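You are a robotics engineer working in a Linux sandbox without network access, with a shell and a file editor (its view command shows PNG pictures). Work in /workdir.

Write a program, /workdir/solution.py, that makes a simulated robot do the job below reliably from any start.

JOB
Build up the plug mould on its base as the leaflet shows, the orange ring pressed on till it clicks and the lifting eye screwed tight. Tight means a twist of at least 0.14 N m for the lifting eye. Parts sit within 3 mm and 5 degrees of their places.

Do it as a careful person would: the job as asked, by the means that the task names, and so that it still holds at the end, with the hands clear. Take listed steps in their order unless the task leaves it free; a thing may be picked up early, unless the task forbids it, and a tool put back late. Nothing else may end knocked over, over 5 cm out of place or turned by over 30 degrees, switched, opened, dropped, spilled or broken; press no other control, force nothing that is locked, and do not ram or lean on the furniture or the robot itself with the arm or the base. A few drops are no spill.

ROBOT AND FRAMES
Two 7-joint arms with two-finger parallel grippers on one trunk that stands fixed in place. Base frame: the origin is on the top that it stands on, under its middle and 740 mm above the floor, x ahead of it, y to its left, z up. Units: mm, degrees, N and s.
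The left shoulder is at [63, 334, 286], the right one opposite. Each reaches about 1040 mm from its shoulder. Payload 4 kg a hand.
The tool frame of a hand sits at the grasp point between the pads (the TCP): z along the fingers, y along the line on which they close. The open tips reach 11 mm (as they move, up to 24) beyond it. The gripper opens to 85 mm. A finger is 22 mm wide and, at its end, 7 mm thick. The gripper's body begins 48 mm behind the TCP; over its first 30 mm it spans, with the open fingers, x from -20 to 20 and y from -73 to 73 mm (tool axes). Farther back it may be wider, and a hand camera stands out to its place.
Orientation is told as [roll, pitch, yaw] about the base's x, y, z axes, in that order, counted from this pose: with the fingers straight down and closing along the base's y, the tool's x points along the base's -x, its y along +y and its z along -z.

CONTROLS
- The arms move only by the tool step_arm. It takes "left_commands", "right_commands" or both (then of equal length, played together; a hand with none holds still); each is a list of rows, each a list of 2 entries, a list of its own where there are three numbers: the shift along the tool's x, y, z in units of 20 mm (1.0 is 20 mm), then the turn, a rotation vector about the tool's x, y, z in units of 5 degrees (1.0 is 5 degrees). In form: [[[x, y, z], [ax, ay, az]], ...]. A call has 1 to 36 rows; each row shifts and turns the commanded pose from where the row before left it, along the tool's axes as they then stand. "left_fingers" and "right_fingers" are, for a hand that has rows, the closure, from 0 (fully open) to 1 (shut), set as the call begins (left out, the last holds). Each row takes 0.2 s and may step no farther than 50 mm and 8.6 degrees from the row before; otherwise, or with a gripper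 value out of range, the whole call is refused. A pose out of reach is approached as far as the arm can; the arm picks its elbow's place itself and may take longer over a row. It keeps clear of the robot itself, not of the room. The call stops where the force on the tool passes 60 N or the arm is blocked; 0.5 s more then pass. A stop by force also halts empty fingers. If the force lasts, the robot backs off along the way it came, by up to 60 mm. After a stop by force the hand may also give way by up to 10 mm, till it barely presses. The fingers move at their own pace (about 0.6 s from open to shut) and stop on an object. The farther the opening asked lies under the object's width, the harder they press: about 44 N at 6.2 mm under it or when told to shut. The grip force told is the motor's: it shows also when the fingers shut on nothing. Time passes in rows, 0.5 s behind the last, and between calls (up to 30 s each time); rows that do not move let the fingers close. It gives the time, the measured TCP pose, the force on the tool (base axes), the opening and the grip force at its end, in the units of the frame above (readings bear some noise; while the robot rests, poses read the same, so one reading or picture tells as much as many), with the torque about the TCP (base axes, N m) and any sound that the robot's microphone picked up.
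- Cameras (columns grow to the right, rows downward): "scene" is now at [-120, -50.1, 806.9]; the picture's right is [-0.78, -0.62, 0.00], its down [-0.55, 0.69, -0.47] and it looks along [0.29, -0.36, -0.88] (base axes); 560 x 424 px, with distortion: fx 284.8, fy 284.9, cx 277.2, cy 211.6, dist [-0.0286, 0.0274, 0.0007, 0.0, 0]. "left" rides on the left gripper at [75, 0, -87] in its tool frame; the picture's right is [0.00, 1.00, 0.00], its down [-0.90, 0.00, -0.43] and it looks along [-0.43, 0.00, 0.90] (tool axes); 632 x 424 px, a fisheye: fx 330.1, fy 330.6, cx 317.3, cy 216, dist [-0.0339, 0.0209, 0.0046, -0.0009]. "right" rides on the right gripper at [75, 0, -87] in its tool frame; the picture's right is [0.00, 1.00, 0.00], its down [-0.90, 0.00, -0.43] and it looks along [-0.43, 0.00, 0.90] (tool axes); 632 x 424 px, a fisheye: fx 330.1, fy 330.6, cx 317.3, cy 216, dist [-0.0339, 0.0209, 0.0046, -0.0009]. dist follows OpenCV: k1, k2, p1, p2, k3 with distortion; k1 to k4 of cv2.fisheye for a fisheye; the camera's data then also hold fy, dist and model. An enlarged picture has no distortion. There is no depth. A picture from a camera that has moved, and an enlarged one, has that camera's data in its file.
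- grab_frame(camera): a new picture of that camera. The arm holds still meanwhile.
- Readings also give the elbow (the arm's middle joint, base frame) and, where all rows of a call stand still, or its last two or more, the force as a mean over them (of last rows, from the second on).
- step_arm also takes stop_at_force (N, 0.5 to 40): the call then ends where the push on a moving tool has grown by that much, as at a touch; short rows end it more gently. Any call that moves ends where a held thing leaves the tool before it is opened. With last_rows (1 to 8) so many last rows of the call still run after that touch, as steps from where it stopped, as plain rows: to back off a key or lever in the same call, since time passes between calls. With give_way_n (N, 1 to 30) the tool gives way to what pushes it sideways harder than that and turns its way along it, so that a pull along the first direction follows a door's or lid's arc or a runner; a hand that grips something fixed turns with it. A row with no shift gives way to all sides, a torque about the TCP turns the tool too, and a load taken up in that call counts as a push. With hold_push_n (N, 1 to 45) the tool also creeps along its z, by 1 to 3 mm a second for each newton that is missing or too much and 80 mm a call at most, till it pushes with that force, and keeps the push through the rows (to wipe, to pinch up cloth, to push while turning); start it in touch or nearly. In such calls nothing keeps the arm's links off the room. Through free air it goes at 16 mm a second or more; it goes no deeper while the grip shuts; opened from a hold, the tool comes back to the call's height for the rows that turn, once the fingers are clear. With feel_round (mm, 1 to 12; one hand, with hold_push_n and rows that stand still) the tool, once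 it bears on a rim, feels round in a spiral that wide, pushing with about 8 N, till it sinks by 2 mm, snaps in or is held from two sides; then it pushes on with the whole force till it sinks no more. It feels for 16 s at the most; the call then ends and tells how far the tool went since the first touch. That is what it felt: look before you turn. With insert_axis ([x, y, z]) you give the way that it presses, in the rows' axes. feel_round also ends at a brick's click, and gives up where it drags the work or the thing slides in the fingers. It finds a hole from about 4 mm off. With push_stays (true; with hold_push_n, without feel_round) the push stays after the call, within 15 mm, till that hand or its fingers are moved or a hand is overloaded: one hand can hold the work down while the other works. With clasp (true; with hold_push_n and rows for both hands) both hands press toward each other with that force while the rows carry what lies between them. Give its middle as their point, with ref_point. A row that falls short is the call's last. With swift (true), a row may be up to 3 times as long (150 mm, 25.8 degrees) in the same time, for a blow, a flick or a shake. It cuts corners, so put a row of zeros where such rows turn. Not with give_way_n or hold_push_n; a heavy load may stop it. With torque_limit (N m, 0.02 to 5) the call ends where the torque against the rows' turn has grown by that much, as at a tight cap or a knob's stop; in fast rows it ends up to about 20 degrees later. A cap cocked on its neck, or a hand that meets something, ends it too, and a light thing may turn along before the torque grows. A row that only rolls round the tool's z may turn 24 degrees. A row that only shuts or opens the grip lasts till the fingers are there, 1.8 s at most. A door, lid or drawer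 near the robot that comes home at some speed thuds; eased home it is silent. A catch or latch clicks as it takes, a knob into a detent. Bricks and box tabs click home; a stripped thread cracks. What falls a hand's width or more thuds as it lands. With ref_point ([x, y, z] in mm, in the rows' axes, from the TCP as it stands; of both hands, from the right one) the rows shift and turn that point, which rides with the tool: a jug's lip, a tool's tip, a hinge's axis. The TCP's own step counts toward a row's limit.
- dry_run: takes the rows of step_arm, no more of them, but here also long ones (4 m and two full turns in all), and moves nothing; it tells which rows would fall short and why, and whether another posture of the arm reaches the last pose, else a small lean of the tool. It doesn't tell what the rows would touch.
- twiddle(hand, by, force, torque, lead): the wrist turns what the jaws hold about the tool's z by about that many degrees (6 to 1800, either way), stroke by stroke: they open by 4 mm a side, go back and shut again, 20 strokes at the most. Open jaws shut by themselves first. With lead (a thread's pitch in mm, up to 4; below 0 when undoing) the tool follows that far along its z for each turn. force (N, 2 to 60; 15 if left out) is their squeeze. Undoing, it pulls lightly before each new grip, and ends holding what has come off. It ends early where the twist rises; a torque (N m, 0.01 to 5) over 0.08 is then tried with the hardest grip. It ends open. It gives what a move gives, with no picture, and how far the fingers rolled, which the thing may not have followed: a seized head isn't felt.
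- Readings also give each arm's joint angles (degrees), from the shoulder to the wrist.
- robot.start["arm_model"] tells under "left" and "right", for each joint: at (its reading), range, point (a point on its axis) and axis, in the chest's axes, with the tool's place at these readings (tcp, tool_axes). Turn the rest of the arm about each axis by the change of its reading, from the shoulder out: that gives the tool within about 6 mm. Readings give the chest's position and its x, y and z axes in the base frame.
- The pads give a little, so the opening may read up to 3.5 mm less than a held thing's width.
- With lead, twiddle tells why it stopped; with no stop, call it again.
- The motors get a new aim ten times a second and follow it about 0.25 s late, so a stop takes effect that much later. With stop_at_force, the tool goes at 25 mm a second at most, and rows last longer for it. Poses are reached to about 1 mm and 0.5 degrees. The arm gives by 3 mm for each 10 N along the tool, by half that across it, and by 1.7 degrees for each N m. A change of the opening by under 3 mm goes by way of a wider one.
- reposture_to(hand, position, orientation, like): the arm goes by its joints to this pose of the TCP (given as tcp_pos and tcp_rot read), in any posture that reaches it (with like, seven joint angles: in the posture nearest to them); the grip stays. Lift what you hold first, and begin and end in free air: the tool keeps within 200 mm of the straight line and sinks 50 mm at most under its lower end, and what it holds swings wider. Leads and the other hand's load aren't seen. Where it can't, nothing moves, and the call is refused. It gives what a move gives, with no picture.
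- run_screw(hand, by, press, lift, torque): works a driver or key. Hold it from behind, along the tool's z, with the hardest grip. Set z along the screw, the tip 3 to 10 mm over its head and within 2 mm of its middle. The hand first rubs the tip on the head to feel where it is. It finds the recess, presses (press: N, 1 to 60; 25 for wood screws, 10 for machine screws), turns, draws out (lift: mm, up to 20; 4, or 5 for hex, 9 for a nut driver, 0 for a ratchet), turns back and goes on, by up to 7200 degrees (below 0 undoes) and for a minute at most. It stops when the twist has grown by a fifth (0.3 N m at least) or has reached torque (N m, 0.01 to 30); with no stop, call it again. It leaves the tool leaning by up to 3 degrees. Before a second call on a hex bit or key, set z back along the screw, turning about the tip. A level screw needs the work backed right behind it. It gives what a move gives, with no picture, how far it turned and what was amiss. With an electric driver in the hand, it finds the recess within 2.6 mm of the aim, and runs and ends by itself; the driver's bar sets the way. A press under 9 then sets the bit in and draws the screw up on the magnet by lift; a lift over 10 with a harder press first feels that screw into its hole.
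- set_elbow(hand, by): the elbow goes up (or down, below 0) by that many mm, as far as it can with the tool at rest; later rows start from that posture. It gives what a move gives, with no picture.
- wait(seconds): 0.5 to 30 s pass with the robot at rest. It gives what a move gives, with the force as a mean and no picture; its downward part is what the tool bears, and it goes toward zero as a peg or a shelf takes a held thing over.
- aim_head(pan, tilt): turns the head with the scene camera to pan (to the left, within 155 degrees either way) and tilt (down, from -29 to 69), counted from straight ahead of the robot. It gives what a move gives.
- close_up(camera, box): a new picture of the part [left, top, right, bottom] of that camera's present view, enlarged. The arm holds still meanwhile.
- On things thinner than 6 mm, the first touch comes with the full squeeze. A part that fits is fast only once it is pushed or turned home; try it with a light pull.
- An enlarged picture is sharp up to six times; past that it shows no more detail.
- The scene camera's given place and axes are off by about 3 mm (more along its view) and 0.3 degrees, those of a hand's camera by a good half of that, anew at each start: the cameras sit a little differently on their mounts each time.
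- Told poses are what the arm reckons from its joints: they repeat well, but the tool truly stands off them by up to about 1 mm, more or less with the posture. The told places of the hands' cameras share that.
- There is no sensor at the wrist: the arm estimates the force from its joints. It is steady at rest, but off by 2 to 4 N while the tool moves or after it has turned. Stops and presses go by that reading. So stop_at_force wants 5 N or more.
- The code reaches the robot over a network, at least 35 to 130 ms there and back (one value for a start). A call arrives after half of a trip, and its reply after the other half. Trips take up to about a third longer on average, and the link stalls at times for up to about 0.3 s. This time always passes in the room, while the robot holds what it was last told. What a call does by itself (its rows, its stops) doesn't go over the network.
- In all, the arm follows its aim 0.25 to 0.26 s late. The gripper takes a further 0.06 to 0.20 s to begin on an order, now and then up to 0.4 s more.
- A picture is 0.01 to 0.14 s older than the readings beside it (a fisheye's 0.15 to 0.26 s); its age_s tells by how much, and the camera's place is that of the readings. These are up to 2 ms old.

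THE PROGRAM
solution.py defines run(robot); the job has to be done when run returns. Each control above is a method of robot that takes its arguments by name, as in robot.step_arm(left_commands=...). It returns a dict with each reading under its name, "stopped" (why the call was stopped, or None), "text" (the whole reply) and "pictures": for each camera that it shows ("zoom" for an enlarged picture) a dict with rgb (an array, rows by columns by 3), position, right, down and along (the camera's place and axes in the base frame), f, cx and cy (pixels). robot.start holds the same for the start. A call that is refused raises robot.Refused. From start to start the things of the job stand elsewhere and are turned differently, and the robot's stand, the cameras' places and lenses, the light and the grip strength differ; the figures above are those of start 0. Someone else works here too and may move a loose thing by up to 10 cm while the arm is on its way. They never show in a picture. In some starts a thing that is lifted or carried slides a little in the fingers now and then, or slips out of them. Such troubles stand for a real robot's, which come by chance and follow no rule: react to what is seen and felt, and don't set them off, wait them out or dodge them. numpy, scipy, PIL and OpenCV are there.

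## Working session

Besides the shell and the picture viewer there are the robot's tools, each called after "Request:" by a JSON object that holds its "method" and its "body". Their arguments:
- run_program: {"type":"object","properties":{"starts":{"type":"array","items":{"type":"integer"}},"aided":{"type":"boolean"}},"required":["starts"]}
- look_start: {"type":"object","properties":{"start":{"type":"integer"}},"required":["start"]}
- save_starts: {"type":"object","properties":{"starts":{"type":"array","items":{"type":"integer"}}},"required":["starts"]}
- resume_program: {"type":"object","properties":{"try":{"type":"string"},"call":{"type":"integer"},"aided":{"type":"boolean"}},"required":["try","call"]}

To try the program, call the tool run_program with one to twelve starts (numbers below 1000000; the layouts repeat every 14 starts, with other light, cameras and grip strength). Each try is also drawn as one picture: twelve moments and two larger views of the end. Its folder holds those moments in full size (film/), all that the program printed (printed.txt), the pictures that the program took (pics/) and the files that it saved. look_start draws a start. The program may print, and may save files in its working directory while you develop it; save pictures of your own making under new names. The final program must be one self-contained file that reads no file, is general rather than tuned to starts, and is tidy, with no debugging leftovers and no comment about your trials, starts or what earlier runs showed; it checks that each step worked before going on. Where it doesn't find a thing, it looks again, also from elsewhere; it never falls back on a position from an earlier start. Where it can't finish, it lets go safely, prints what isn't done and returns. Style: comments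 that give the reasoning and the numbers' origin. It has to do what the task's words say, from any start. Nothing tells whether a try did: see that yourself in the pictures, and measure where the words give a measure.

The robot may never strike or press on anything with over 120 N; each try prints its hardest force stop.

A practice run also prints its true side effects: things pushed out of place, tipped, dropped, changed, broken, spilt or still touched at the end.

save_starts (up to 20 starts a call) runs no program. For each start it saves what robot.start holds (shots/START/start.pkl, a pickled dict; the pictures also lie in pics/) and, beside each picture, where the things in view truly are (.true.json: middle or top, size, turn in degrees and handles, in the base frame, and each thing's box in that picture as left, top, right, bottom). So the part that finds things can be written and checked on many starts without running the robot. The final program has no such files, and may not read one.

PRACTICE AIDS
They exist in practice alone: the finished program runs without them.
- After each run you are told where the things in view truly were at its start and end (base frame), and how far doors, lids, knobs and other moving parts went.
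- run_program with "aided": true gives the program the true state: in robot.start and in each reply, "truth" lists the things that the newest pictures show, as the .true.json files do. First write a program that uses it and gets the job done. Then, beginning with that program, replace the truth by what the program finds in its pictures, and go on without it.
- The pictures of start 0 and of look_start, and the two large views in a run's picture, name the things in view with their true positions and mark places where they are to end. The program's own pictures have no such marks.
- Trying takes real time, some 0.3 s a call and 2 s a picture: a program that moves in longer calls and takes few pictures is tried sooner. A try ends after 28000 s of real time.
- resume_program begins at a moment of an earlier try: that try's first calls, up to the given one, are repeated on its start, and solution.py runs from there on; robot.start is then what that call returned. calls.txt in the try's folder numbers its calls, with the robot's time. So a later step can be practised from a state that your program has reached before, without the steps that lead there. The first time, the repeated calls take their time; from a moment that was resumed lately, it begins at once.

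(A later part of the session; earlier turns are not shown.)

```bash
cd /workdir && wc -l src/*.py && ls runs | tail -30
```

```text
   95 src/10_head.py
  176 src/20_shape.py
  145 src/25_parts.py
  132 src/30_view.py
  153 src/35_fit.py
  106 src/40_hand.py
   72 src/50_kin.py
  199 src/55_arm.py
  112 src/60_plan.py
  210 src/70_find.py
  124 src/75_load.py
  335 src/80_job.py
  103 src/90_debug.py
 1962 total
002_start1
003_start1
004_start9
005_start9
006_start1
007_start0
007_start10
007_start13
007_start2
007_start3
007_start5
007_start6
008_start9
009_start1
010_start3
011_start3
012_start3
013_start3
014_start3
015_start3
016_start3
017_start3
018_start3
019_start3
020_start3
021_start3
022_start3
023_start3
```

```bash
cd /workdir && cat src/10_head.py src/20_shape.py src/25_parts.py
```

```text
"""Builds up the plug mould on its base, in the order of the leaflet.

Every part is found by fitting its edges to pictures of the hand cameras. For each
part an arm and a lean of the gripper are planned that reach both the part and its
place. The part is measured again in the fingers, lowered onto its place by feel,
and then looked at. Units are mm, degrees and N; poses are 4 x 4 matrices.
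"""
import collections
import functools
import itertools

import cv2
import numpy as np
from scipy.fft import fft2, ifft2
from scipy.spatial.transform import Rotation


# ---------------------------------------------------------------- poses

def pose(xyz=(0, 0, 0), rot=None):
    T = np.eye(4)
    T[:3, 3] = xyz
    if rot is not None:
        T[:3, :3] = rot
    return T


def turn(vector):
    """Rotation matrix of a rotation vector in degrees."""
    return cv2.Rodrigues(np.radians(np.asarray(vector, float)))[0]


def turn_of(R):
    return Rotation.from_matrix(R[:3, :3]).as_rotvec(degrees=True)


def flat(x, y, z=0.0, yaw=0.0):
    """An upright pose."""
    return pose((x, y, z), turn((0, 0, yaw)))


def shifted(T, by):
    out = T.copy()
    out[:3, 3] += by
    return out


def raised(T, by):
    return shifted(T, (0, 0, by))


def inverse(T):
    return pose(-T[:3, :3].T @ T[:3, 3], T[:3, :3].T)


def apply(T, points):
    return np.asarray(points, float) @ T[:3, :3].T + T[:3, 3]


def yaw_of(T):
    return np.degrees(np.arctan2(T[1, 0], T[0, 0]))


def tilt_of(T):
    return np.degrees(np.arccos(np.clip(T[2, 2], -1, 1)))


def wrap(angle, period=360):
    return (angle + period / 2) % period - period / 2


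def norm(v):
    return np.linalg.norm(v, axis=-1)


def unit(v):
    v = np.asarray(v, float)
    return v / np.maximum(norm(v), 1e-9)[..., None]


def apart(A, B):
    """Distance and angle between two poses."""
    return norm(A[:3, 3] - B[:3, 3]), norm(turn_of(A[:3, :3].T @ B[:3, :3]))


def between(A, B, share):
    step = turn_of(A[:3, :3].T @ B[:3, :3])
    return pose(A[:3, 3] + share * (B[:3, 3] - A[:3, 3]), A[:3, :3] @ turn(share * step))


def segment_distance(points, a, b):
    """Distances of points from the segments a to b; the arrays broadcast."""
    along = b - a
    share = np.clip(((points - a) * along).sum(-1) / (along * along).sum(-1), 0, 1)
    return norm(points - a - share[..., None] * along)
# ---------------------------------------------------------------- shapes

BOTH = (-1, 1)


class Shape:
    """The edges that a thing shows, and the solids that can hide edges."""

    def __init__(self, spacing=2.0):
        self.spacing = spacing
        self.points, self.tangents = np.zeros((0, 3)), np.zeros((0, 3))
        self.weights = np.zeros(0)
        self.mouths = np.zeros((0, 4))  # x, y, z, radius of the hole an edge lies in
        self.tubes = np.zeros((0, 8))   # centre, direction, radius, weight of round stretches
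        self.meshes = []
        self.boxes, self.rods, self.balls = [], [], np.zeros((0, 4))
        self.hulls = []                 # corner points of each convex piece

    def _add(self, points, tangents, weight, mouth=(0, 0, 0, 0)):
        count = len(points)
        self.points = np.vstack([self.points, points])
        self.tangents = np.vstack([self.tangents, np.broadcast_to(tangents, (count, 3))])
        self.weights = np.append(self.weights, np.full(count, weight))
        self.mouths = np.vstack([self.mouths, np.tile(mouth, (count, 1))])

    def _along(self, length, least=2):
        count = max(least, int(length / self.spacing + 0.37))
        return (np.arange(count) + 0.5) / count

    def line(self, a, b, weight=1.0):
        a, b = np.array(a, float), np.array(b, float)
        self._add(a + np.outer(self._along(norm(b - a) / 1.5), b - a), unit(b - a), weight)

    def circle(self, x, y, z, radius, weight=1.0, mouth=(0, 0, 0, 0)):
        angle = 2 * np.pi * self._along(2 * np.pi * radius, 16)
        cos, sin, zero = np.cos(angle), np.sin(angle), 0 * angle
        self._add(np.stack([x + radius * cos, y + radius * sin, z + zero], 1),
                  np.stack([-sin, cos, zero], 1), weight, mouth)

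    def box(self, low, high):
        """A solid without edges."""
        low, high = np.minimum(low, high).astype(float), np.maximum(low, high).astype(float)
        self.boxes.append((low, high))
        self.hulls.append(np.array(list(itertools.product(*zip(low, high)))))
        return self

    def post(self, x, y, bottom, top, radius):
        """A round solid without edges."""
        self.rods.append((x, y, bottom, top, radius))
        self.hulls.append(np.array([(x + radius * np.cos(a), y + radius * np.sin(a), z)
                                    for a in np.arange(16) * np.pi / 8 for z in (bottom, top)]))
        return self

    def block(self, length, width, bottom, top, x=0.0, y=0.0, weight=1.0):
        """The lower edges count less: they merge with the shadow under the block."""
        corners = [(x + i * length / 2, y + j * width / 2)
                   for i, j in ((-1, -1), (1, -1), (1, 1), (-1, 1))]
        for a, b in zip(corners, corners[1:] + corners[:1]):
            self.line((*a, top), (*b, top), weight)
            self.line((*a, bottom), (*b, bottom), 0.3 * weight)
            self.line((*a, bottom), (*a, top), 0.6 * weight)
        return self.box((*corners[0], bottom), (*corners[2], top))

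    def hole(self, x, y, top, radius, chamfer, floor=None, up=1):
        """A chamfered hole in a face that looks up (or down, with up = -1)."""
        mouth = (x, y, top, radius + chamfer + 0.05)
        self.circle(x, y, top, radius + chamfer)
        if chamfer:
            self.circle(x, y, top - up * chamfer, radius, 1.0, mouth)
        if floor is not None:
            self.circle(x, y, floor, radius, 0.5, mouth)
        return self

    def rod(self, x, y, bottom, top, radius, chamfer, foot_chamfer=0.0):
        self.circle(x, y, top, radius - chamfer)
        self.circle(x, y, bottom + foot_chamfer, radius, 0.4)
        self.post(x, y, bottom + foot_chamfer, top - chamfer, radius)
        if chamfer:
            self.circle(x, y, top - chamfer, radius)
            self.post(x, y, top - chamfer, top, radius - chamfer)
        if foot_chamfer:
            self.circle(x, y, bottom, radius - foot_chamfer, 0.4)
            self.post(x, y, bottom, bottom + foot_chamfer, radius - foot_chamfer)
        low, high = bottom + foot_chamfer, top - chamfer
        heights = low + self._along(high - low) * (high - low)
        return self.tube([(x, y, z) for z in heights], (0, 0, 1), radius)

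    def tube(self, centres, directions, radius, weight=1.0):
        """A round stretch: its outline depends on where it is seen from."""
        count = len(centres)
        self.tubes = np.vstack([self.tubes, np.hstack([
            centres, np.broadcast_to(directions, (count, 3)), np.tile((radius, weight), (count, 1))])])
        return self

    def hoop(self, T, radius, thickness):
        """A ring of round wire about the z axis of T, kept as a mesh with its normals."""
        a, b = np.meshgrid(2 * np.pi * self._along(2 * np.pi * radius),
                           2 * np.pi * self._along(np.pi * thickness, 14), indexing="ij")
        centres = apply(T, radius * np.stack([np.cos(a), np.sin(a), 0 * a], 2))
        normals = np.stack([np.cos(b) * np.cos(a), np.cos(b) * np.sin(a), np.sin(b)], 2) @ T[:3, :3].T
        self.meshes.append(np.dstack([centres + thickness / 2 * normals, normals]))
        self.hulls.append(self.meshes[-1][::3, ::2, :3].reshape(-1, 3))
        self.balls = np.vstack([self.balls, [(*centre, thickness / 2) for centre in centres[::2, 0]]])
        return self

    def join(self, other, by):
        """Takes in another shape, shifted."""
        x, y, z = by
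        self.points = np.vstack([self.points, other.points + by])
        self.tangents = np.vstack([self.tangents, other.tangents])
        self.weights = np.append(self.weights, other.weights)
        self.mouths = np.vstack([self.mouths, other.mouths + (x, y, z, 0)])
        self.tubes = np.vstack([self.tubes, other.tubes + (x, y, z, 0, 0, 0, 0, 0)])
        self.meshes += [mesh + (x, y, z, 0, 0, 0) for mesh in other.meshes]
        self.balls = np.vstack([self.balls, other.balls + (x, y, z, 0)])
        self.boxes += [(low + by, high + by) for low, high in other.boxes]
        self.rods += [tuple(np.add(rod, (x, y, z, z, 0))) for rod in other.rods]
        self.hulls += [hull + by for hull in other.hulls]
        return self

    def corners(self, T):
        return apply(T, np.vstack(self.hulls))

    def outline(self, eye):
        """Edge points, their directions and weights, as seen from eye."""
        centres, directions = self.tubes[:, :3], self.tubes[:, 3:6]
        across = np.cross(directions, unit(eye - centres))
        side = unit(across) * self.tubes[:, 6:7]
        # Seen nearly end on, a round side shrinks to nothing, and so does its weight.
        weight = self.tubes[:, 7] * np.minimum(2.5 * norm(across), 1)
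        edges = [(self.points, self.tangents, self.weights),
                 (centres + side, directions, weight), (centres - side, directions, weight)]
        for mesh, axis in itertools.product(self.meshes, (0, 1)):  # where it turns from the eye
            facing = ((eye - mesh[..., :3]) * mesh[..., 3:]).sum(2)
            at = facing * np.roll(facing, 1, axis) < 0
            share = facing[at] / (facing - np.roll(facing, 1, axis))[at]
            rim = mesh[at] + share[:, None] * (np.roll(mesh, 1, axis) - mesh)[at]
            edges.append((rim[:, :3], unit(np.cross(rim[:, 3:], eye - rim[:, :3])), np.ones(len(rim))))
        return tuple(map(np.concatenate, zip(*edges)))

    def shows(self, points, eye):
        """Which points of the outline the thing does not hide itself."""
        starts, seen = points.copy(), np.ones(len(points), bool)
        inside = np.flatnonzero(self.mouths[:, 3] > 0)
        if len(inside):
            mouth, ray = self.mouths[inside], eye - points[inside]
            share = (mouth[:, 2] - points[inside, 2]) / np.where(ray[:, 2] == 0, 1e-9, ray[:, 2])
            starts[inside] += share[:, None] * ray
            seen[inside] = (share > 0) & (norm(starts[inside, :2] - mouth[:, :2]) < mouth[:, 3])
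        return seen & ~self.hides(starts, eye)

    def hides(self, points, eye, margin=-0.12):
        """Which of the lines from the points to eye pass through the solids."""
        ray = eye - points
        ray = np.where(np.abs(ray) < 1e-9, 1e-9, ray)
        hidden = np.zeros(len(points), bool)
        for low, high in self.boxes:
            a, b = (low - margin - points) / ray, (high + margin - points) / ray
            hidden |= (np.maximum(np.minimum(a, b).max(1), 0)
                       < np.minimum(np.maximum(a, b).min(1), 1))
        square = (ray[:, :2] ** 2).sum(1)
        for x, y, bottom, top, radius in self.rods:
            off = points[:, :2] - (x, y)
            mid = -(off * ray[:, :2]).sum(1) / square
            half = mid ** 2 - ((off ** 2).sum(1) - (radius + margin) ** 2) / square
            half = np.sqrt(np.maximum(half, 0))
            a = (bottom - margin - points[:, 2]) / ray[:, 2]
            b = (top + margin - points[:, 2]) / ray[:, 2]
            hidden |= (np.maximum(np.maximum(np.minimum(a, b), mid - half), 0)
                       < np.minimum(np.minimum(np.maximum(a, b), mid + half), 1))
        if len(self.balls):
            misses = segment_distance(self.balls[:, None, :3], points, eye)
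            hidden |= (misses < self.balls[:, 3:] + margin).any(0)
        return hidden


# ---------------------------------------------------------------- the kit
# Sizes were measured in pictures taken from several sides. Each part's frame lies in the
# middle of its underside, x along its length and y toward the back of the mould. The
# outlines of the plates are half a mm under their true size, for their edges are broken.


def base_shape():
    shape = Shape().block(179, 83, 0, 16, y=-0.3, weight=0.7)
    for s in BOTH:
        for x, y, top in ((66, -16, 61.2), (66, 16, 26), (38, 13, 49.3)):
            shape.rod(s * x, y, 16, top, 3.95, 1.5)
        shape.box((s * 84, -12, 0), (s * 118, 12, 25)).post(s * 102, 0, 25, 30, 6)  # a clamp
    return shape


SOCKETS = ((-60, -30), (0, -30), (60, -30))  # the holder's wide holes


def holder_shape():
    shape = Shape(3.0).block(169.6, 103.6, 0, 18)
    for x, y in SOCKETS:
        shape.hole(x, y, 18, 7.4, 0)
    return shape.post(-60, 30, 18, 28, 3.5).post(0, 30, 18, 28, 3.5)  # the springs' pegs


def ejector_shape():
    shape = Shape().block(99.6, 51.6, 0, 12)
    for s in BOTH:
        shape.hole(s * 38, 13, 12, 4.3, 1, 0).rod(s * 22, 0, 12, 63, 2.45, 1.1)
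    return shape


def spring_shape():
    """Where the coils start is not known, so only the two flat end coils are modelled."""
    shape = Shape(1.0).hoop(flat(0, 0, 20), 6.1, 2.6).hoop(flat(0, 0, 2), 6.1, 2.6)
    shape.post(0, 0, 3.5, 18.5, 6.9)
    return shape.tube([(0, 0, z) for z in np.arange(3.0, 20)], (0, 0, 1), 7.25, 0.7)


def spacer_shape():
    shape = Shape(1.5).block(23.5, 57.5, 0, 34)
    for s in BOTH:
        shape.hole(0, s * 16, 34, 4.25, 1).hole(0, s * 16, 0, 4.25, 1, up=-1)
    return shape


def core_shape():
    shape = Shape().block(155.5, 57.5, 0, 18)
    for s in BOTH:
        shape.hole(s * 66, 14, 18, 6.2, 1, 5).hole(s * 66, -16, 18, 4.23, 1, 0)
        shape.hole(s * 22, 0, 18, 12.3, 1, 8).circle(s * 22, 0, 8, 4, 0.5, (s * 22, 0, 18, 13.3))
    return shape


def insert_shape():
    shape = Shape(1.0).rod(0, 0, 0, 10, 11.95, 1, 1).rod(0, 0, 10, 22, 7.95, 1)
    return shape.hole(0, 0, 22, 3, 0.4).hole(0, 0, 0, 3, 0.4, up=-1)


def pillar_shape():
    return Shape(1.0).rod(0, 0, 0, 34, 6, 1.5, 1.5)


def cavity_shape():
    shape = Shape().block(155.5, 57.5, 0, 22).hole(0, 0, 22, 6.28, 0.9).hole(46, 0, 22, 4.17, 0.9)
    for s in BOTH:
        shape.hole(s * 66, 14, 22, 6.38, 1, 0)
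    return shape


def bush_shape():
    shape = Shape(1.0).rod(0, 0, 22, 34, 11, 1.2).rod(0, 0, 0, 22, 6, 0, 1.5)
    return shape.hole(0, 0, 34, 2.1, 0)


def ring_shape():
    shape = Shape(1.5).rod(0, 0, 0, 11, 20.95, 0.8, 0.8)
    return shape.hole(0, 0, 11, 11.4, 1.2, 1).hole(0, 0, 0, 11.4, 1.2, up=-1)


def eye_shape():
    shape = Shape(1.0).rod(0, 0, 0, 11, 4, 0, 1).rod(0, 0, 11, 18.5, 9.5, 2)
    return shape.hoop(pose((0, 0, 33.5), turn((90, 0, 0))), 12.5, 8)


class Kind:
    """What is known of one kind of thing. period is the turn about its z axis after which
    it looks the same (0 if it is round). A grip is the yaw of the closing line from the
    y axis, the width there, and the heights that the fingertips may reach down to, best
    first. entry is how far above its place a part first touches what guides it, and rough
    how far the shape may be off the true edges."""

    def __init__(self, shape, period, hue=None, grips=(), entry=0.0, rough=0.1, stands=True, threaded=False):
        self.shape, self.period, self.hue, self.grips = shape, period, hue, grips
        self.entry, self.rough, self.stands, self.threaded = entry, rough, stands, threaded
        self.height = shape.corners(np.eye(4))[:, 2].max()

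    def alike(self, A, B):
        """Whether two turns about the upright leave it looking the same."""
        return not self.period or abs(wrap(yaw_of(A) - yaw_of(B), self.period)) < 1


KINDS = {
    "base": Kind(base_shape(), 360),
    "holder": Kind(holder_shape(), 360),
    "ejector plate": Kind(ejector_shape(), 360, "red", [(0, 52, (2, 3.5))], 33.5),
    "return spring": Kind(spring_shape(), 0, "green", [(0, 15, (5, 8, 11))], 21.5, 0.6),
    "spacer block": Kind(spacer_shape(), 180, None, [(0, 58, (10, 15, 20)), (90, 24, (10, 15, 20))], 45),
    "core plate": Kind(core_shape(), 360, None, [(0, 58, (2.5, 5))], 29),
    "core insert": Kind(insert_shape(), 0, "yellow", [(0, 16, (12.5, 14))], 21),
    "guide pillar": Kind(pillar_shape(), 0, None, [(0, 12, (16.5, 19, 22))], 13, stands=False),
    "cavity plate": Kind(cavity_shape(), 360, "blue", [(0, 58, (3, 6))], 22),
    "sprue bush": Kind(bush_shape(), 0, None, [(0, 22, (23.5, 25))], 22, stands=False),
    "locating ring": Kind(ring_shape(), 0, "yellow", [(0, 42, (2, 3.5))], 12),
    "lifting eye": Kind(eye_shape(), 180, None, [(0, 8, (24, 28)), (90, 33, (24, 28))], 11, 0.15,
                        stands=False, threaded=True),
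}

# The leaflet's order, with each part's place in the frame of the base.
LEAFLET = [("ejector plate", (0, 0, 16)),
           ("return spring", (-38, 13, 28)), ("return spring", (38, 13, 28)),
           ("spacer block", (-66, 0, 16)), ("spacer block", (66, 0, 16)),
           ("core plate", (0, 0, 50)),
           ("core insert", (-22, 0, 58)), ("core insert", (22, 0, 58)),
           ("guide pillar", (-66, 14, 55)), ("guide pillar", (66, 14, 55)),
           ("cavity plate", (0, 0, 68)), ("sprue bush", (0, 0, 68)),
           ("locating ring", (0, 0, 90)), ("lifting eye", (46, 0, 79))]

# Where the small parts stand in the holder, in its frame.
RACK = [("return spring", (-60, 30, 18)), ("return spring", (0, 30, 18)),
        ("lifting eye", (60, 30, 7)), ("guide pillar", (-60, -30, 4)),
        ("guide pillar", (0, -30, 4)), ("sprue bush", (60, -30, 4))]


FRONT = -220  # the bench's front edge, in the frame of the base


def surroundings():
    """Room that the arms keep out of, in the frame of the base: the leaflets that lean at
    the back of the bench, the wall, and the neighbours' things beyond the yellow tapes."""
    shape = Shape()
    for front, top in ((272, 90), (312, 180), (352, 270), (470, 2000)):
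        shape.box((-1500, front, 0), (1500, 1500, top))
    return shape.box((-900, FRONT, 0), (-385, 272, 140)).box((400, FRONT, 0), (900, 272, 45))
```

```bash
cd /workdir && cat src/30_view.py src/35_fit.py src/40_hand.py
```

```text
# ---------------------------------------------------------------- pictures

class View:
    """A picture with its camera. told is where the camera should be, and mount the shift
    and the turn by which it truly stands off that."""

    def __init__(self, picture, told, mount=(0,) * 6):
        self.rgb = np.ascontiguousarray(picture["rgb"]).astype(np.float32)
        self.camera = told @ pose(mount[:3], turn(mount[3:]))
        self.focal = np.array([picture["f"], picture.get("fy", picture["f"])], float)
        self.centre = np.array([picture["cx"], picture["cy"]], float)
        self.fisheye = picture["dist"] if picture.get("model") == "fisheye" else None
        self.size = np.array(self.rgb.shape[1::-1])
        self.hiders = []
        self._slopes = {}

    def pixels(self, local):
        """Pixel places of points given in the camera's own frame."""
        xy = local[..., :2] / np.maximum(local[..., 2:], 1e-3)
        if self.fisheye is not None:
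            k = self.fisheye
            radius = np.maximum(norm(xy), 1e-9)[..., None]
            angle = np.arctan(radius)
            s = angle ** 2
            xy = xy * angle * (1 + s * (k[0] + s * (k[1] + s * (k[2] + s * k[3])))) / radius
        return xy * self.focal + self.centre

    def project(self, points):
        return self.pixels(apply(inverse(self.camera), points))

    def contains(self, uv, border=3):
        return ((uv > border) & (uv < self.size - 1 - border)).all(-1)

    def rays(self, uv):
        """The directions in which pixels look; a fisheye's only roughly."""
        xy = (np.asarray(uv, float) - self.centre) / self.focal
        if self.fisheye is not None:
            xy = unit(xy) * np.tan(np.minimum(norm(xy) * (1 + 0.02 * norm(xy) ** 2), 1.0))[:, None]
        return unit(np.column_stack([xy, np.ones(len(xy))])) @ self.camera[:3, :3].T

    def scale(self, point):
        """Pixels per mm at a point."""
        local = apply(inverse(self.camera), point)
        return self.focal[0] / max(local[2] if self.fisheye is None else norm(local), 1.0)

    def hidden(self, points, hiders=(), margin=0.4):
        eye = self.camera[:3, 3]
        hidden = np.zeros(len(points), bool)
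        for shape, T in [*self.hiders, *hiders]:
            back = inverse(T)
            hidden |= shape.hides(apply(back, points), apply(back, eye), margin)
        return hidden

    def edges(self, shape, T, hiders=()):
        """The visible edge points of a shape at T: their numbers in its outline, their
        places in its own frame, their pixels, their normals and their weights."""
        to_camera = inverse(self.camera) @ T
        eye = inverse(to_camera)[:3, 3]
        points, tangents, weights = shape.outline(eye)
        uv = self.pixels(apply(to_camera, points))
        along = self.pixels(apply(to_camera, points + 0.01 * tangents)) - uv
        length = norm(along) / (0.01 * self.scale(T[:3, 3]))
        keep = np.flatnonzero(shape.shows(points, eye) & self.contains(uv) & (weights > 0.05)
                              & ~self.hidden(apply(T, points), hiders, -0.12) & (length > 0.15))
        normals = unit(along[keep])[:, ::-1] * (1, -1)
        return keep, points[keep], uv[keep], normals, weights[keep] * np.minimum(2 * length[keep], 1)

    def slopes(self, blur):
        blur = max(0.8, round(blur * 2) / 2)
        if blur not in self._slopes:
            self._slopes[blur] = edge_field(self.rgb, blur)
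        return self._slopes[blur]

    def crossings(self, uv, normals, reach, blur=1.0, keep=5):
        """The clearest edges across each normal within reach pixels: offsets and clarity."""
        offsets = np.arange(-np.ceil(reach) - 4, np.ceil(reach) + 4.1, 0.5, dtype=np.float32)
        across = uv[:, None] + offsets[:, None] * normals[:, None]
        along = normals[:, None, ::-1] * (1, -1)
        profile = np.log(sum(sample(self.rgb, across + s * along) for s in (-1.5, 0, 1.5)) / 3 + DARK)
        profile = cv2.GaussianBlur(profile, (int(12 * blur) | 1, 1), 2 * blur)
        slope = np.sqrt((np.gradient(profile, 0.5, axis=1) ** 2).mean(2)) * blur
        before, mid, after = slope[:, 6:-8], slope[:, 7:-7], slope[:, 8:-6]
        peak = np.where((mid > before) & (mid >= after), mid, 0)
        place = offsets[7:-7] + 0.25 * (before - after) / np.minimum(before - 2 * mid + after, -1e-9)
        best = np.argsort(-peak, axis=1)[:, :keep]
        peak, place = np.take_along_axis(peak, best, 1), np.take_along_axis(place, best, 1)
        level = self.slopes(1.0)[1]
        return np.where(peak > 0, place, 0), peak ** 2 / (peak ** 2 + 2 * level ** 2)

    def hued(self, hue):
        """Which pixels are of a hue, by the logarithms of red and of blue over green."""
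        image = np.log(cv2.GaussianBlur(self.rgb, (0, 0), 0.8) + DARK)
        tint = image[..., 0] - image[..., 1] + 1j * (image[..., 2] - image[..., 1])
        return (np.abs(tint) > 0.42) & (np.abs(wrap(np.angle(tint, deg=True) - HUES[hue])) < 33)

    def hue_share(self, shape, T, hue):
        """The share of this hue within a thing's outline."""
        inside = np.zeros(self.rgb.shape[:2], np.uint8)
        uv = np.clip(self.project(shape.corners(T)), -1e4, 1e4)
        cv2.fillConvexPoly(inside, cv2.convexHull(np.round(uv).astype(np.int32)), 1)
        return (self.hued(hue) & (inside > 0)).sum() / max(inside.sum(), 1)


HUES = {"red": 0, "yellow": -68, "green": -152, "blue": 140}  # directions of their tints
DARK = 25.0    # added before the logarithm, so that grain in the shadows is no edge
FAINT = 0.008  # the slope of log brightness that marks on the bench reach


def edge_field(rgb, blur, usable=np.s_[::4, ::4]):
    """Per pixel, how clear an edge is (0 to 1) times the cosine and sine of twice its
    direction; and the slope that grain alone reaches. Contrast counts relative to
    brightness, so the light matters little."""
    image = np.log(cv2.GaussianBlur(rgb, (0, 0), blur) + DARK)
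    dx, dy = (cv2.Sobel(image, cv2.CV_32F, i, 1 - i) * blur / 8 for i in (1, 0))
    cos, sin = (dx * dx - dy * dy).mean(2), (2 * dx * dy).mean(2)
    power = np.hypot(cos, sin)
    level = max(FAINT, 3 * float(np.sqrt(np.percentile(power[usable], 40))))
    gain = 1 / (np.sqrt(power + 1e-12) * np.sqrt(power + 4 * level ** 2))
    return np.dstack([cos * gain, sin * gain]), level


def sample(image, uv):
    """Values of an image at pixel places of any shape."""
    flat_uv = np.asarray(uv, np.float32).reshape(-1, 2)
    width = 1024  # cv2.remap takes no more than 32767 rows or columns
    padded = np.vstack([flat_uv, np.zeros((-len(flat_uv) % width or width * (not len(flat_uv)), 2),
                                          np.float32)]).reshape(-1, width, 2)
    values = cv2.remap(image, padded, None, cv2.INTER_LINEAR, borderMode=cv2.BORDER_REPLICATE)
    values = values.reshape(-1, *image.shape[2:])[:len(flat_uv)]
    return values.reshape(*np.shape(uv)[:-1], *image.shape[2:])


# ---------------------------------------------------------------- fitting shapes to pictures

def doubled(normals):
    """An edge's direction at twice its angle, so that its two senses count alike."""
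    return np.stack([normals[:, 0] ** 2 - normals[:, 1] ** 2, 2 * normals[:, 0] * normals[:, 1]], 1)


def moved(T, step, frame):
    """T after a shift and a turn (six numbers) along and about the axes of frame."""
    return frame @ pose(step[:3], turn(step[3:])) @ inverse(frame) @ T


def agreement(view, shape, T, hiders=()):
    """How clearly the picture shows the shape's edges at T (0 to 1), and how many."""
    _, _, uv, normals, weights = view.edges(shape, T, hiders)
    if weights.sum() < 8:
        return 0.0, 0.0
    slopes = sample(view.slopes(0.25 * view.scale(T[:3, 3]))[0], uv)
    return (slopes * doubled(normals)).sum(1) @ weights / weights.sum(), weights.sum()


def sweep(view, shape, T, frame, reach, step, hiders, keep):
    """The best places of a shape on a grid. reach and step hold six numbers, as in moved."""
    axes = [np.arange(-np.floor(r / s), np.floor(r / s) + 1) * s for r, s in zip(reach, step)]
    shifts = np.array(list(itertools.product(*axes[:3]))) @ frame[:3, :3].T
    slopes = view.slopes(0.5 * step[0] * view.scale(T[:3, 3]))[0]
    found = []
    for angles in itertools.product(*axes[3:]):
        turned = moved(T, (0, 0, 0, *angles), frame)
        _, points, _, normals, weights = view.edges(shape, turned, hiders)
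        if weights.sum() < 8:
            continue
        some = slice(None, None, len(points) // 160 + 1)
        uv = view.project(apply(turned, points[some]) + shifts[:, None])
        scores = ((sample(slopes, uv) * doubled(normals[some])).sum(2) * view.contains(uv, 0)
                  @ weights[some] / weights[some].sum())
        found += [(scores[i], shifted(turned, shifts[i])) for i in np.argsort(-scores)[:12]]
    corners = shape.outline(np.array([1.0, 2.0, 500.0]))[0][::17]
    best = []
    for _, place in sorted(found, key=lambda f: -f[0]):
        if all(norm(apply(place, corners) - apply(other, corners)).mean() > 1.6 * step[0]
               for other in best):
            best.append(place)
            if len(best) == keep:
                break
    return best


def settle(sights, start, spread, widths):
    """Least squares on edges. sights(values) lists (view, shape, pose, hiders) for a
    vector of unknowns, which is expected at zero give or take spread. Each edge point is
    drawn to the picture's edges near it, within a width (mm) that shrinks step by step."""
    values, stiffness = np.array(start, float), 1 / np.array(spread, float) ** 2
    for width in widths:
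        nudged = [sights(values + 0.01 * row) for row in np.eye(len(values))]
        slopes, offsets, clarity, weights, blur = [], [], [], [], []
        for n, (view, shape, T, hiders) in enumerate(sights(values)):
            _, points, uv, normals, weight = view.edges(shape, T, hiders)
            if len(points) < 8:
                continue
            scale = view.scale(T[:3, 3])
            reach = max(width, 0.8 / scale)
            offset, clear = view.crossings(uv, normals, 2.5 * reach * scale, max(1, 0.12 * scale))
            slopes.append(np.stack([((view.project(apply(other[n][2], points)) - uv) * normals).sum(1)
                                    for other in nudged], 1) / (0.01 * scale))
            offsets.append(offset / scale)
            clarity.append(clear)
            weights.append(weight)
            blur.append(np.full(len(points), reach))
        if not slopes:
            break
        slopes, offsets, clarity, weights, blur = map(
            np.concatenate, (slopes, offsets, clarity, weights, blur))
        # Neighbouring points err alike: together they count as 60 readings good to 0.2 mm.
        weights = weights * min(1, 60 / weights.sum()) / np.maximum(0.2, blur / 2) ** 2
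        step = np.zeros(len(values))
        for _ in range(10):
            miss = offsets - (slopes @ step)[:, None]
            pull = clarity * np.exp(-0.5 * (miss / blur[:, None]) ** 2)
            pull *= (weights / (pull.sum(1) + 0.15))[:, None]
            step += np.linalg.solve(
                slopes.T @ (slopes * pull.sum(1)[:, None]) + np.diag(stiffness),
                slopes.T @ (pull * miss).sum(1) - stiffness * (values + step))
        values += step
    return values


def fit(view, shape, T, spread, frame=None, hiders=(), widths=(0.8, 0.5, 0.3, 0.2), expected=None):
    """The pose near T that fits the picture best, and its agreement. spread tells how far
    it may plausibly lie from the expected pose, along and about the axes of frame."""
    expected = T if expected is None else expected
    frame = pose(T[:3, 3]) if frame is None else frame
    gap = inverse(frame) @ T @ inverse(expected) @ frame
    values = settle(lambda v: [(view, shape, moved(expected, v, frame), hiders)],
                    np.append(gap[:3, 3], turn_of(gap)), spread, widths)
    T = moved(expected, values, frame)
    return T, agreement(view, shape, T, hiders)[0]


def seek(view, shape, T, reach, step, spread, frame=None, hiders=(), keep=3):
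    """Sweeps for a shape round T and fits the best places."""
    frame = pose(T[:3, 3]) if frame is None else frame
    widths = (0.8 * step[0], 0.5, 0.3, 0.2)
    fits = [fit(view, shape, place, spread, frame, hiders, widths, T)
            for place in sweep(view, shape, T, frame, reach, step, hiders, keep)]
    return max(fits, key=lambda f: f[1], default=(T, 0.0))


def scan(view, shape, rest, period, keep=5):
    """Likely poses anywhere in a picture for a shape that lies on the bench in the pose
    rest, turned by any angle up to period. The picture is flattened onto the level of the
    shape's top edges and correlated with these."""
    above = apply(inverse(rest), (0.0, 1.0, 1e4))
    points, tangents, weights = shape.outline(above)
    seen = shape.shows(points, above) & (weights > 0.5)
    points, tangents = apply(rest, points[seen]), tangents[seen] @ rest[:3, :3].T
    level = np.median(points[:, 2])
    near = (np.abs(points[:, 2] - level) < 13) & (np.abs(tangents[:, 2]) < 0.5)
    spots = points[near, 0] + 1j * points[near, 1]
    across = (unit(tangents[near, :2]) @ (1j, -1)) ** 2
    size = np.abs(spots).max()
    pitch = float(np.clip(size / 22, 1.0, 3.0))

    camera = view.camera
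    height = camera[2, 3] - level
    rays = view.rays(np.array(list(itertools.product((0, 0.5, 1), repeat=2))) * view.size)
    ground = camera[:2, 3] + rays[:, :2] * (height / np.maximum(-rays[:, 2], 0.55))[:, None]
    low = ground.min(0) - size
    cells = [cv2.getOptimalDFTSize(int(n)) for n in (ground.max(0) + size - low) / pitch]
    grid = np.stack(np.broadcast_arrays(low[0] + pitch * np.arange(cells[0])[:, None],
                                        low[1] + pitch * np.arange(cells[1]), level), -1)
    uv = view.project(grid)
    soft = cv2.GaussianBlur(view.rgb, (0, 0), max(0.4, 0.4 * pitch * view.focal[0] / height))
    usable = cv2.erode(view.contains(uv).astype(np.uint8), np.ones((5, 5), np.uint8))
    slopes = edge_field(sample(soft, uv), 0.8, usable > 0)[0]
    # Rows run along x here, which mirrors the directions.
    field = fft2(cv2.GaussianBlur(slopes * usable[..., None], (0, 0), 0.6) @ np.complex64([-1, 1j]))

    best, angles = np.full(cells, -1.0, np.float32), np.zeros(cells, np.float32)
    count = int(np.ceil(np.radians(period) * size / (2 * pitch))) or 1
    for angle in np.arange(count) * np.radians(period) / count:
        at = spots * np.exp(1j * angle) / pitch
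        template = np.zeros(cells, np.complex64)
        np.add.at(template, (np.round(at.real).astype(int), np.round(at.imag).astype(int)),
                  across * np.exp(2j * angle) / len(at))
        score = ifft2(field * fft2(template).conj()).real
        angles[score > best] = np.degrees(angle)
        best = np.maximum(best, score)
    peaks = np.argwhere(best >= cv2.dilate(best, np.ones((9, 9), np.uint8)))
    peaks = peaks[np.argsort(-best[tuple(peaks.T)])[:keep]]
    return [flat(*grid[i, j, :2], 0, angles[i, j]) @ rest for i, j in peaks if best[i, j] > 0.12]


# ---------------------------------------------------------------- the gripper

OPEN = 85.2  # the opening at closure 0

# The hand camera in the tool frame, as the task gives it.
CAMERA = pose((75, 0, -87), turn((0, -25.5, 0)) @ turn((0, 0, 90)))


def tip(gap):
    """How far the fingertips reach beyond the TCP: they swing on links 57 mm long."""
    return np.sqrt(57 ** 2 - (gap / 2 - 6) ** 2) - 32.8


def finger_shape(gap):
    """The two pads and their backs."""
    shape, end, side = Shape(), tip(gap), gap / 2
    for s in BOTH:
        shape.box((-11, s * side, end - 37.5), (11, s * (side + 7), end))
        shape.box((-7.5, s * (side + 7), end - 46), (7.5, s * (side + 13.5), end - 6.5))
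    return shape


def body_shape(gap):
    """The rest of the hand, as one hand's camera shows the other: knuckles, palm, motor
    housing, a box on its back and the camera module."""
    shape, end, side = Shape(), tip(gap), gap / 2
    for s in BOTH:
        shape.box((-14, s * side, -48), (14, s * (side + 32), end - 39))
        shape.box((-20, s * side, -50), (20, s * (side + 18), end - 47))
    shape.box((-20, -74, -95), (20, 74, -48)).box((-33, -38, -105), (33, 38, -72))
    shape.box((-42, -42, -200), (42, 42, -103)).box((-54, -15, -121), (-30, 15, -84))
    return shape.box((33, -45, -168), (79, 45, -138))


def skin(shape, spacing):
    """Points all over the faces of a shape's boxes."""
    points = []
    for low, high in shape.boxes:
        grid = np.array(list(itertools.product(*(
            np.linspace(a, b, int(np.ceil((b - a) / spacing)) + 1) for a, b in zip(low, high)))))
        points.append(grid[((grid == low) | (grid == high)).any(1)])
    return np.vstack(points)


def envelope(shape, T, margin=0):
    """Points all over the box that holds a shape."""
    corners = shape.corners(np.eye(4))
    return apply(T, skin(Shape().box(corners.min(0) - margin, corners.max(0) + margin), 9))


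@functools.lru_cache(maxsize=None)
def hand_points(gap):
    """Points on the fingers and on the body, too close for a pin to pass between them."""
    body = body_shape(gap).box((63, -13, -116), (98, 13, -84))  # with the camera itself
    return skin(finger_shape(gap), 6), skin(body, 14)


def jaw_marks():
    """Edges of the open pads and of the palm that the hand's camera sees. Their places are
    the mean over 29 cameras; how they are shifted tells how one camera sits on its mount."""
    shape = Shape(0.7)
    for s in BOTH:
        shape.line((11, s * 49.12, 5.5), (11, s * 49.12, 0.5))
        shape.line((11, s * 44.12, 5), (11, s * 44.12, -24), 0.5)
        shape.line((-11, s * 42.81, 4), (-11, s * 42.77, -23))
        shape.line((10.2, s * 44.5, 8.79), (10.2, s * 48.5, 8.79), 2)
        shape.line((-5, s * 42.6, 10.83), (5, s * 42.6, 10.83))
        shape.line((11, s * 45, -26.28), (11, s * 49, -26.28), 0.5)
        shape.line((10, s * 10, -48.24), (10, s * 15, -48.24), 2)
        shape.line((10, s * 1.5, -49.97), (10, s * 8, -48.23))
    return shape


# ---------------------------------------------------------------- free room

class Ground:
    """The height of all that stands on the bench, on a 1 mm grid. It is kept three times,
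    widened by what the fingers, the hand's body and the axis of an arm need at their sides."""

    CORNER, CELLS = np.array([-400, -1100]), np.array([1500, 1800])

    def __init__(self, solids):
        height = np.zeros(self.CELLS, np.float32)
        pieces = [apply(T, hull) for shape, T in solids for hull in shape.hulls]
        for piece in sorted(pieces, key=lambda p: p[:, 2].max()):
            outline = cv2.convexHull(np.round(piece[:, :2] - self.CORNER).astype(np.int32)[:, ::-1].copy())
            cv2.fillConvexPoly(height, outline, float(piece[:, 2].max()))
        self.fingers = cv2.dilate(height, cv2.getStructuringElement(cv2.MORPH_ELLIPSE, (5, 5)))
        self.body = cv2.dilate(height, cv2.getStructuringElement(cv2.MORPH_ELLIPSE, (15, 15)))
        self.limbs = cv2.dilate(height, np.ones((101, 101), np.uint8))

    def above(self, layer, tools, points):
        """For each pose, how high the lowest of the points that ride with it is over a layer."""
        placed = (np.float32(tools[:, :3, :3]) @ np.float32(points).T) + np.float32(tools[:, :3, 3:])
        return self.over(layer, placed.transpose(0, 2, 1)).min(1)

    def over(self, layer, points):
        i, j = (np.clip(points[..., k] + (0.5 - self.CORNER[k]), 0, self.CELLS[k] - 1).astype(np.int32)
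                for k in (0, 1))
        return points[..., 2] - layer[i, j]

    def room(self, tools, gap):
        """How far each tool pose could sink before the fingers, and before the body, touch."""
        fingers, body = hand_points(round(gap))
        return self.above(self.fingers, tools, fingers), self.above(self.body, tools, body)
```

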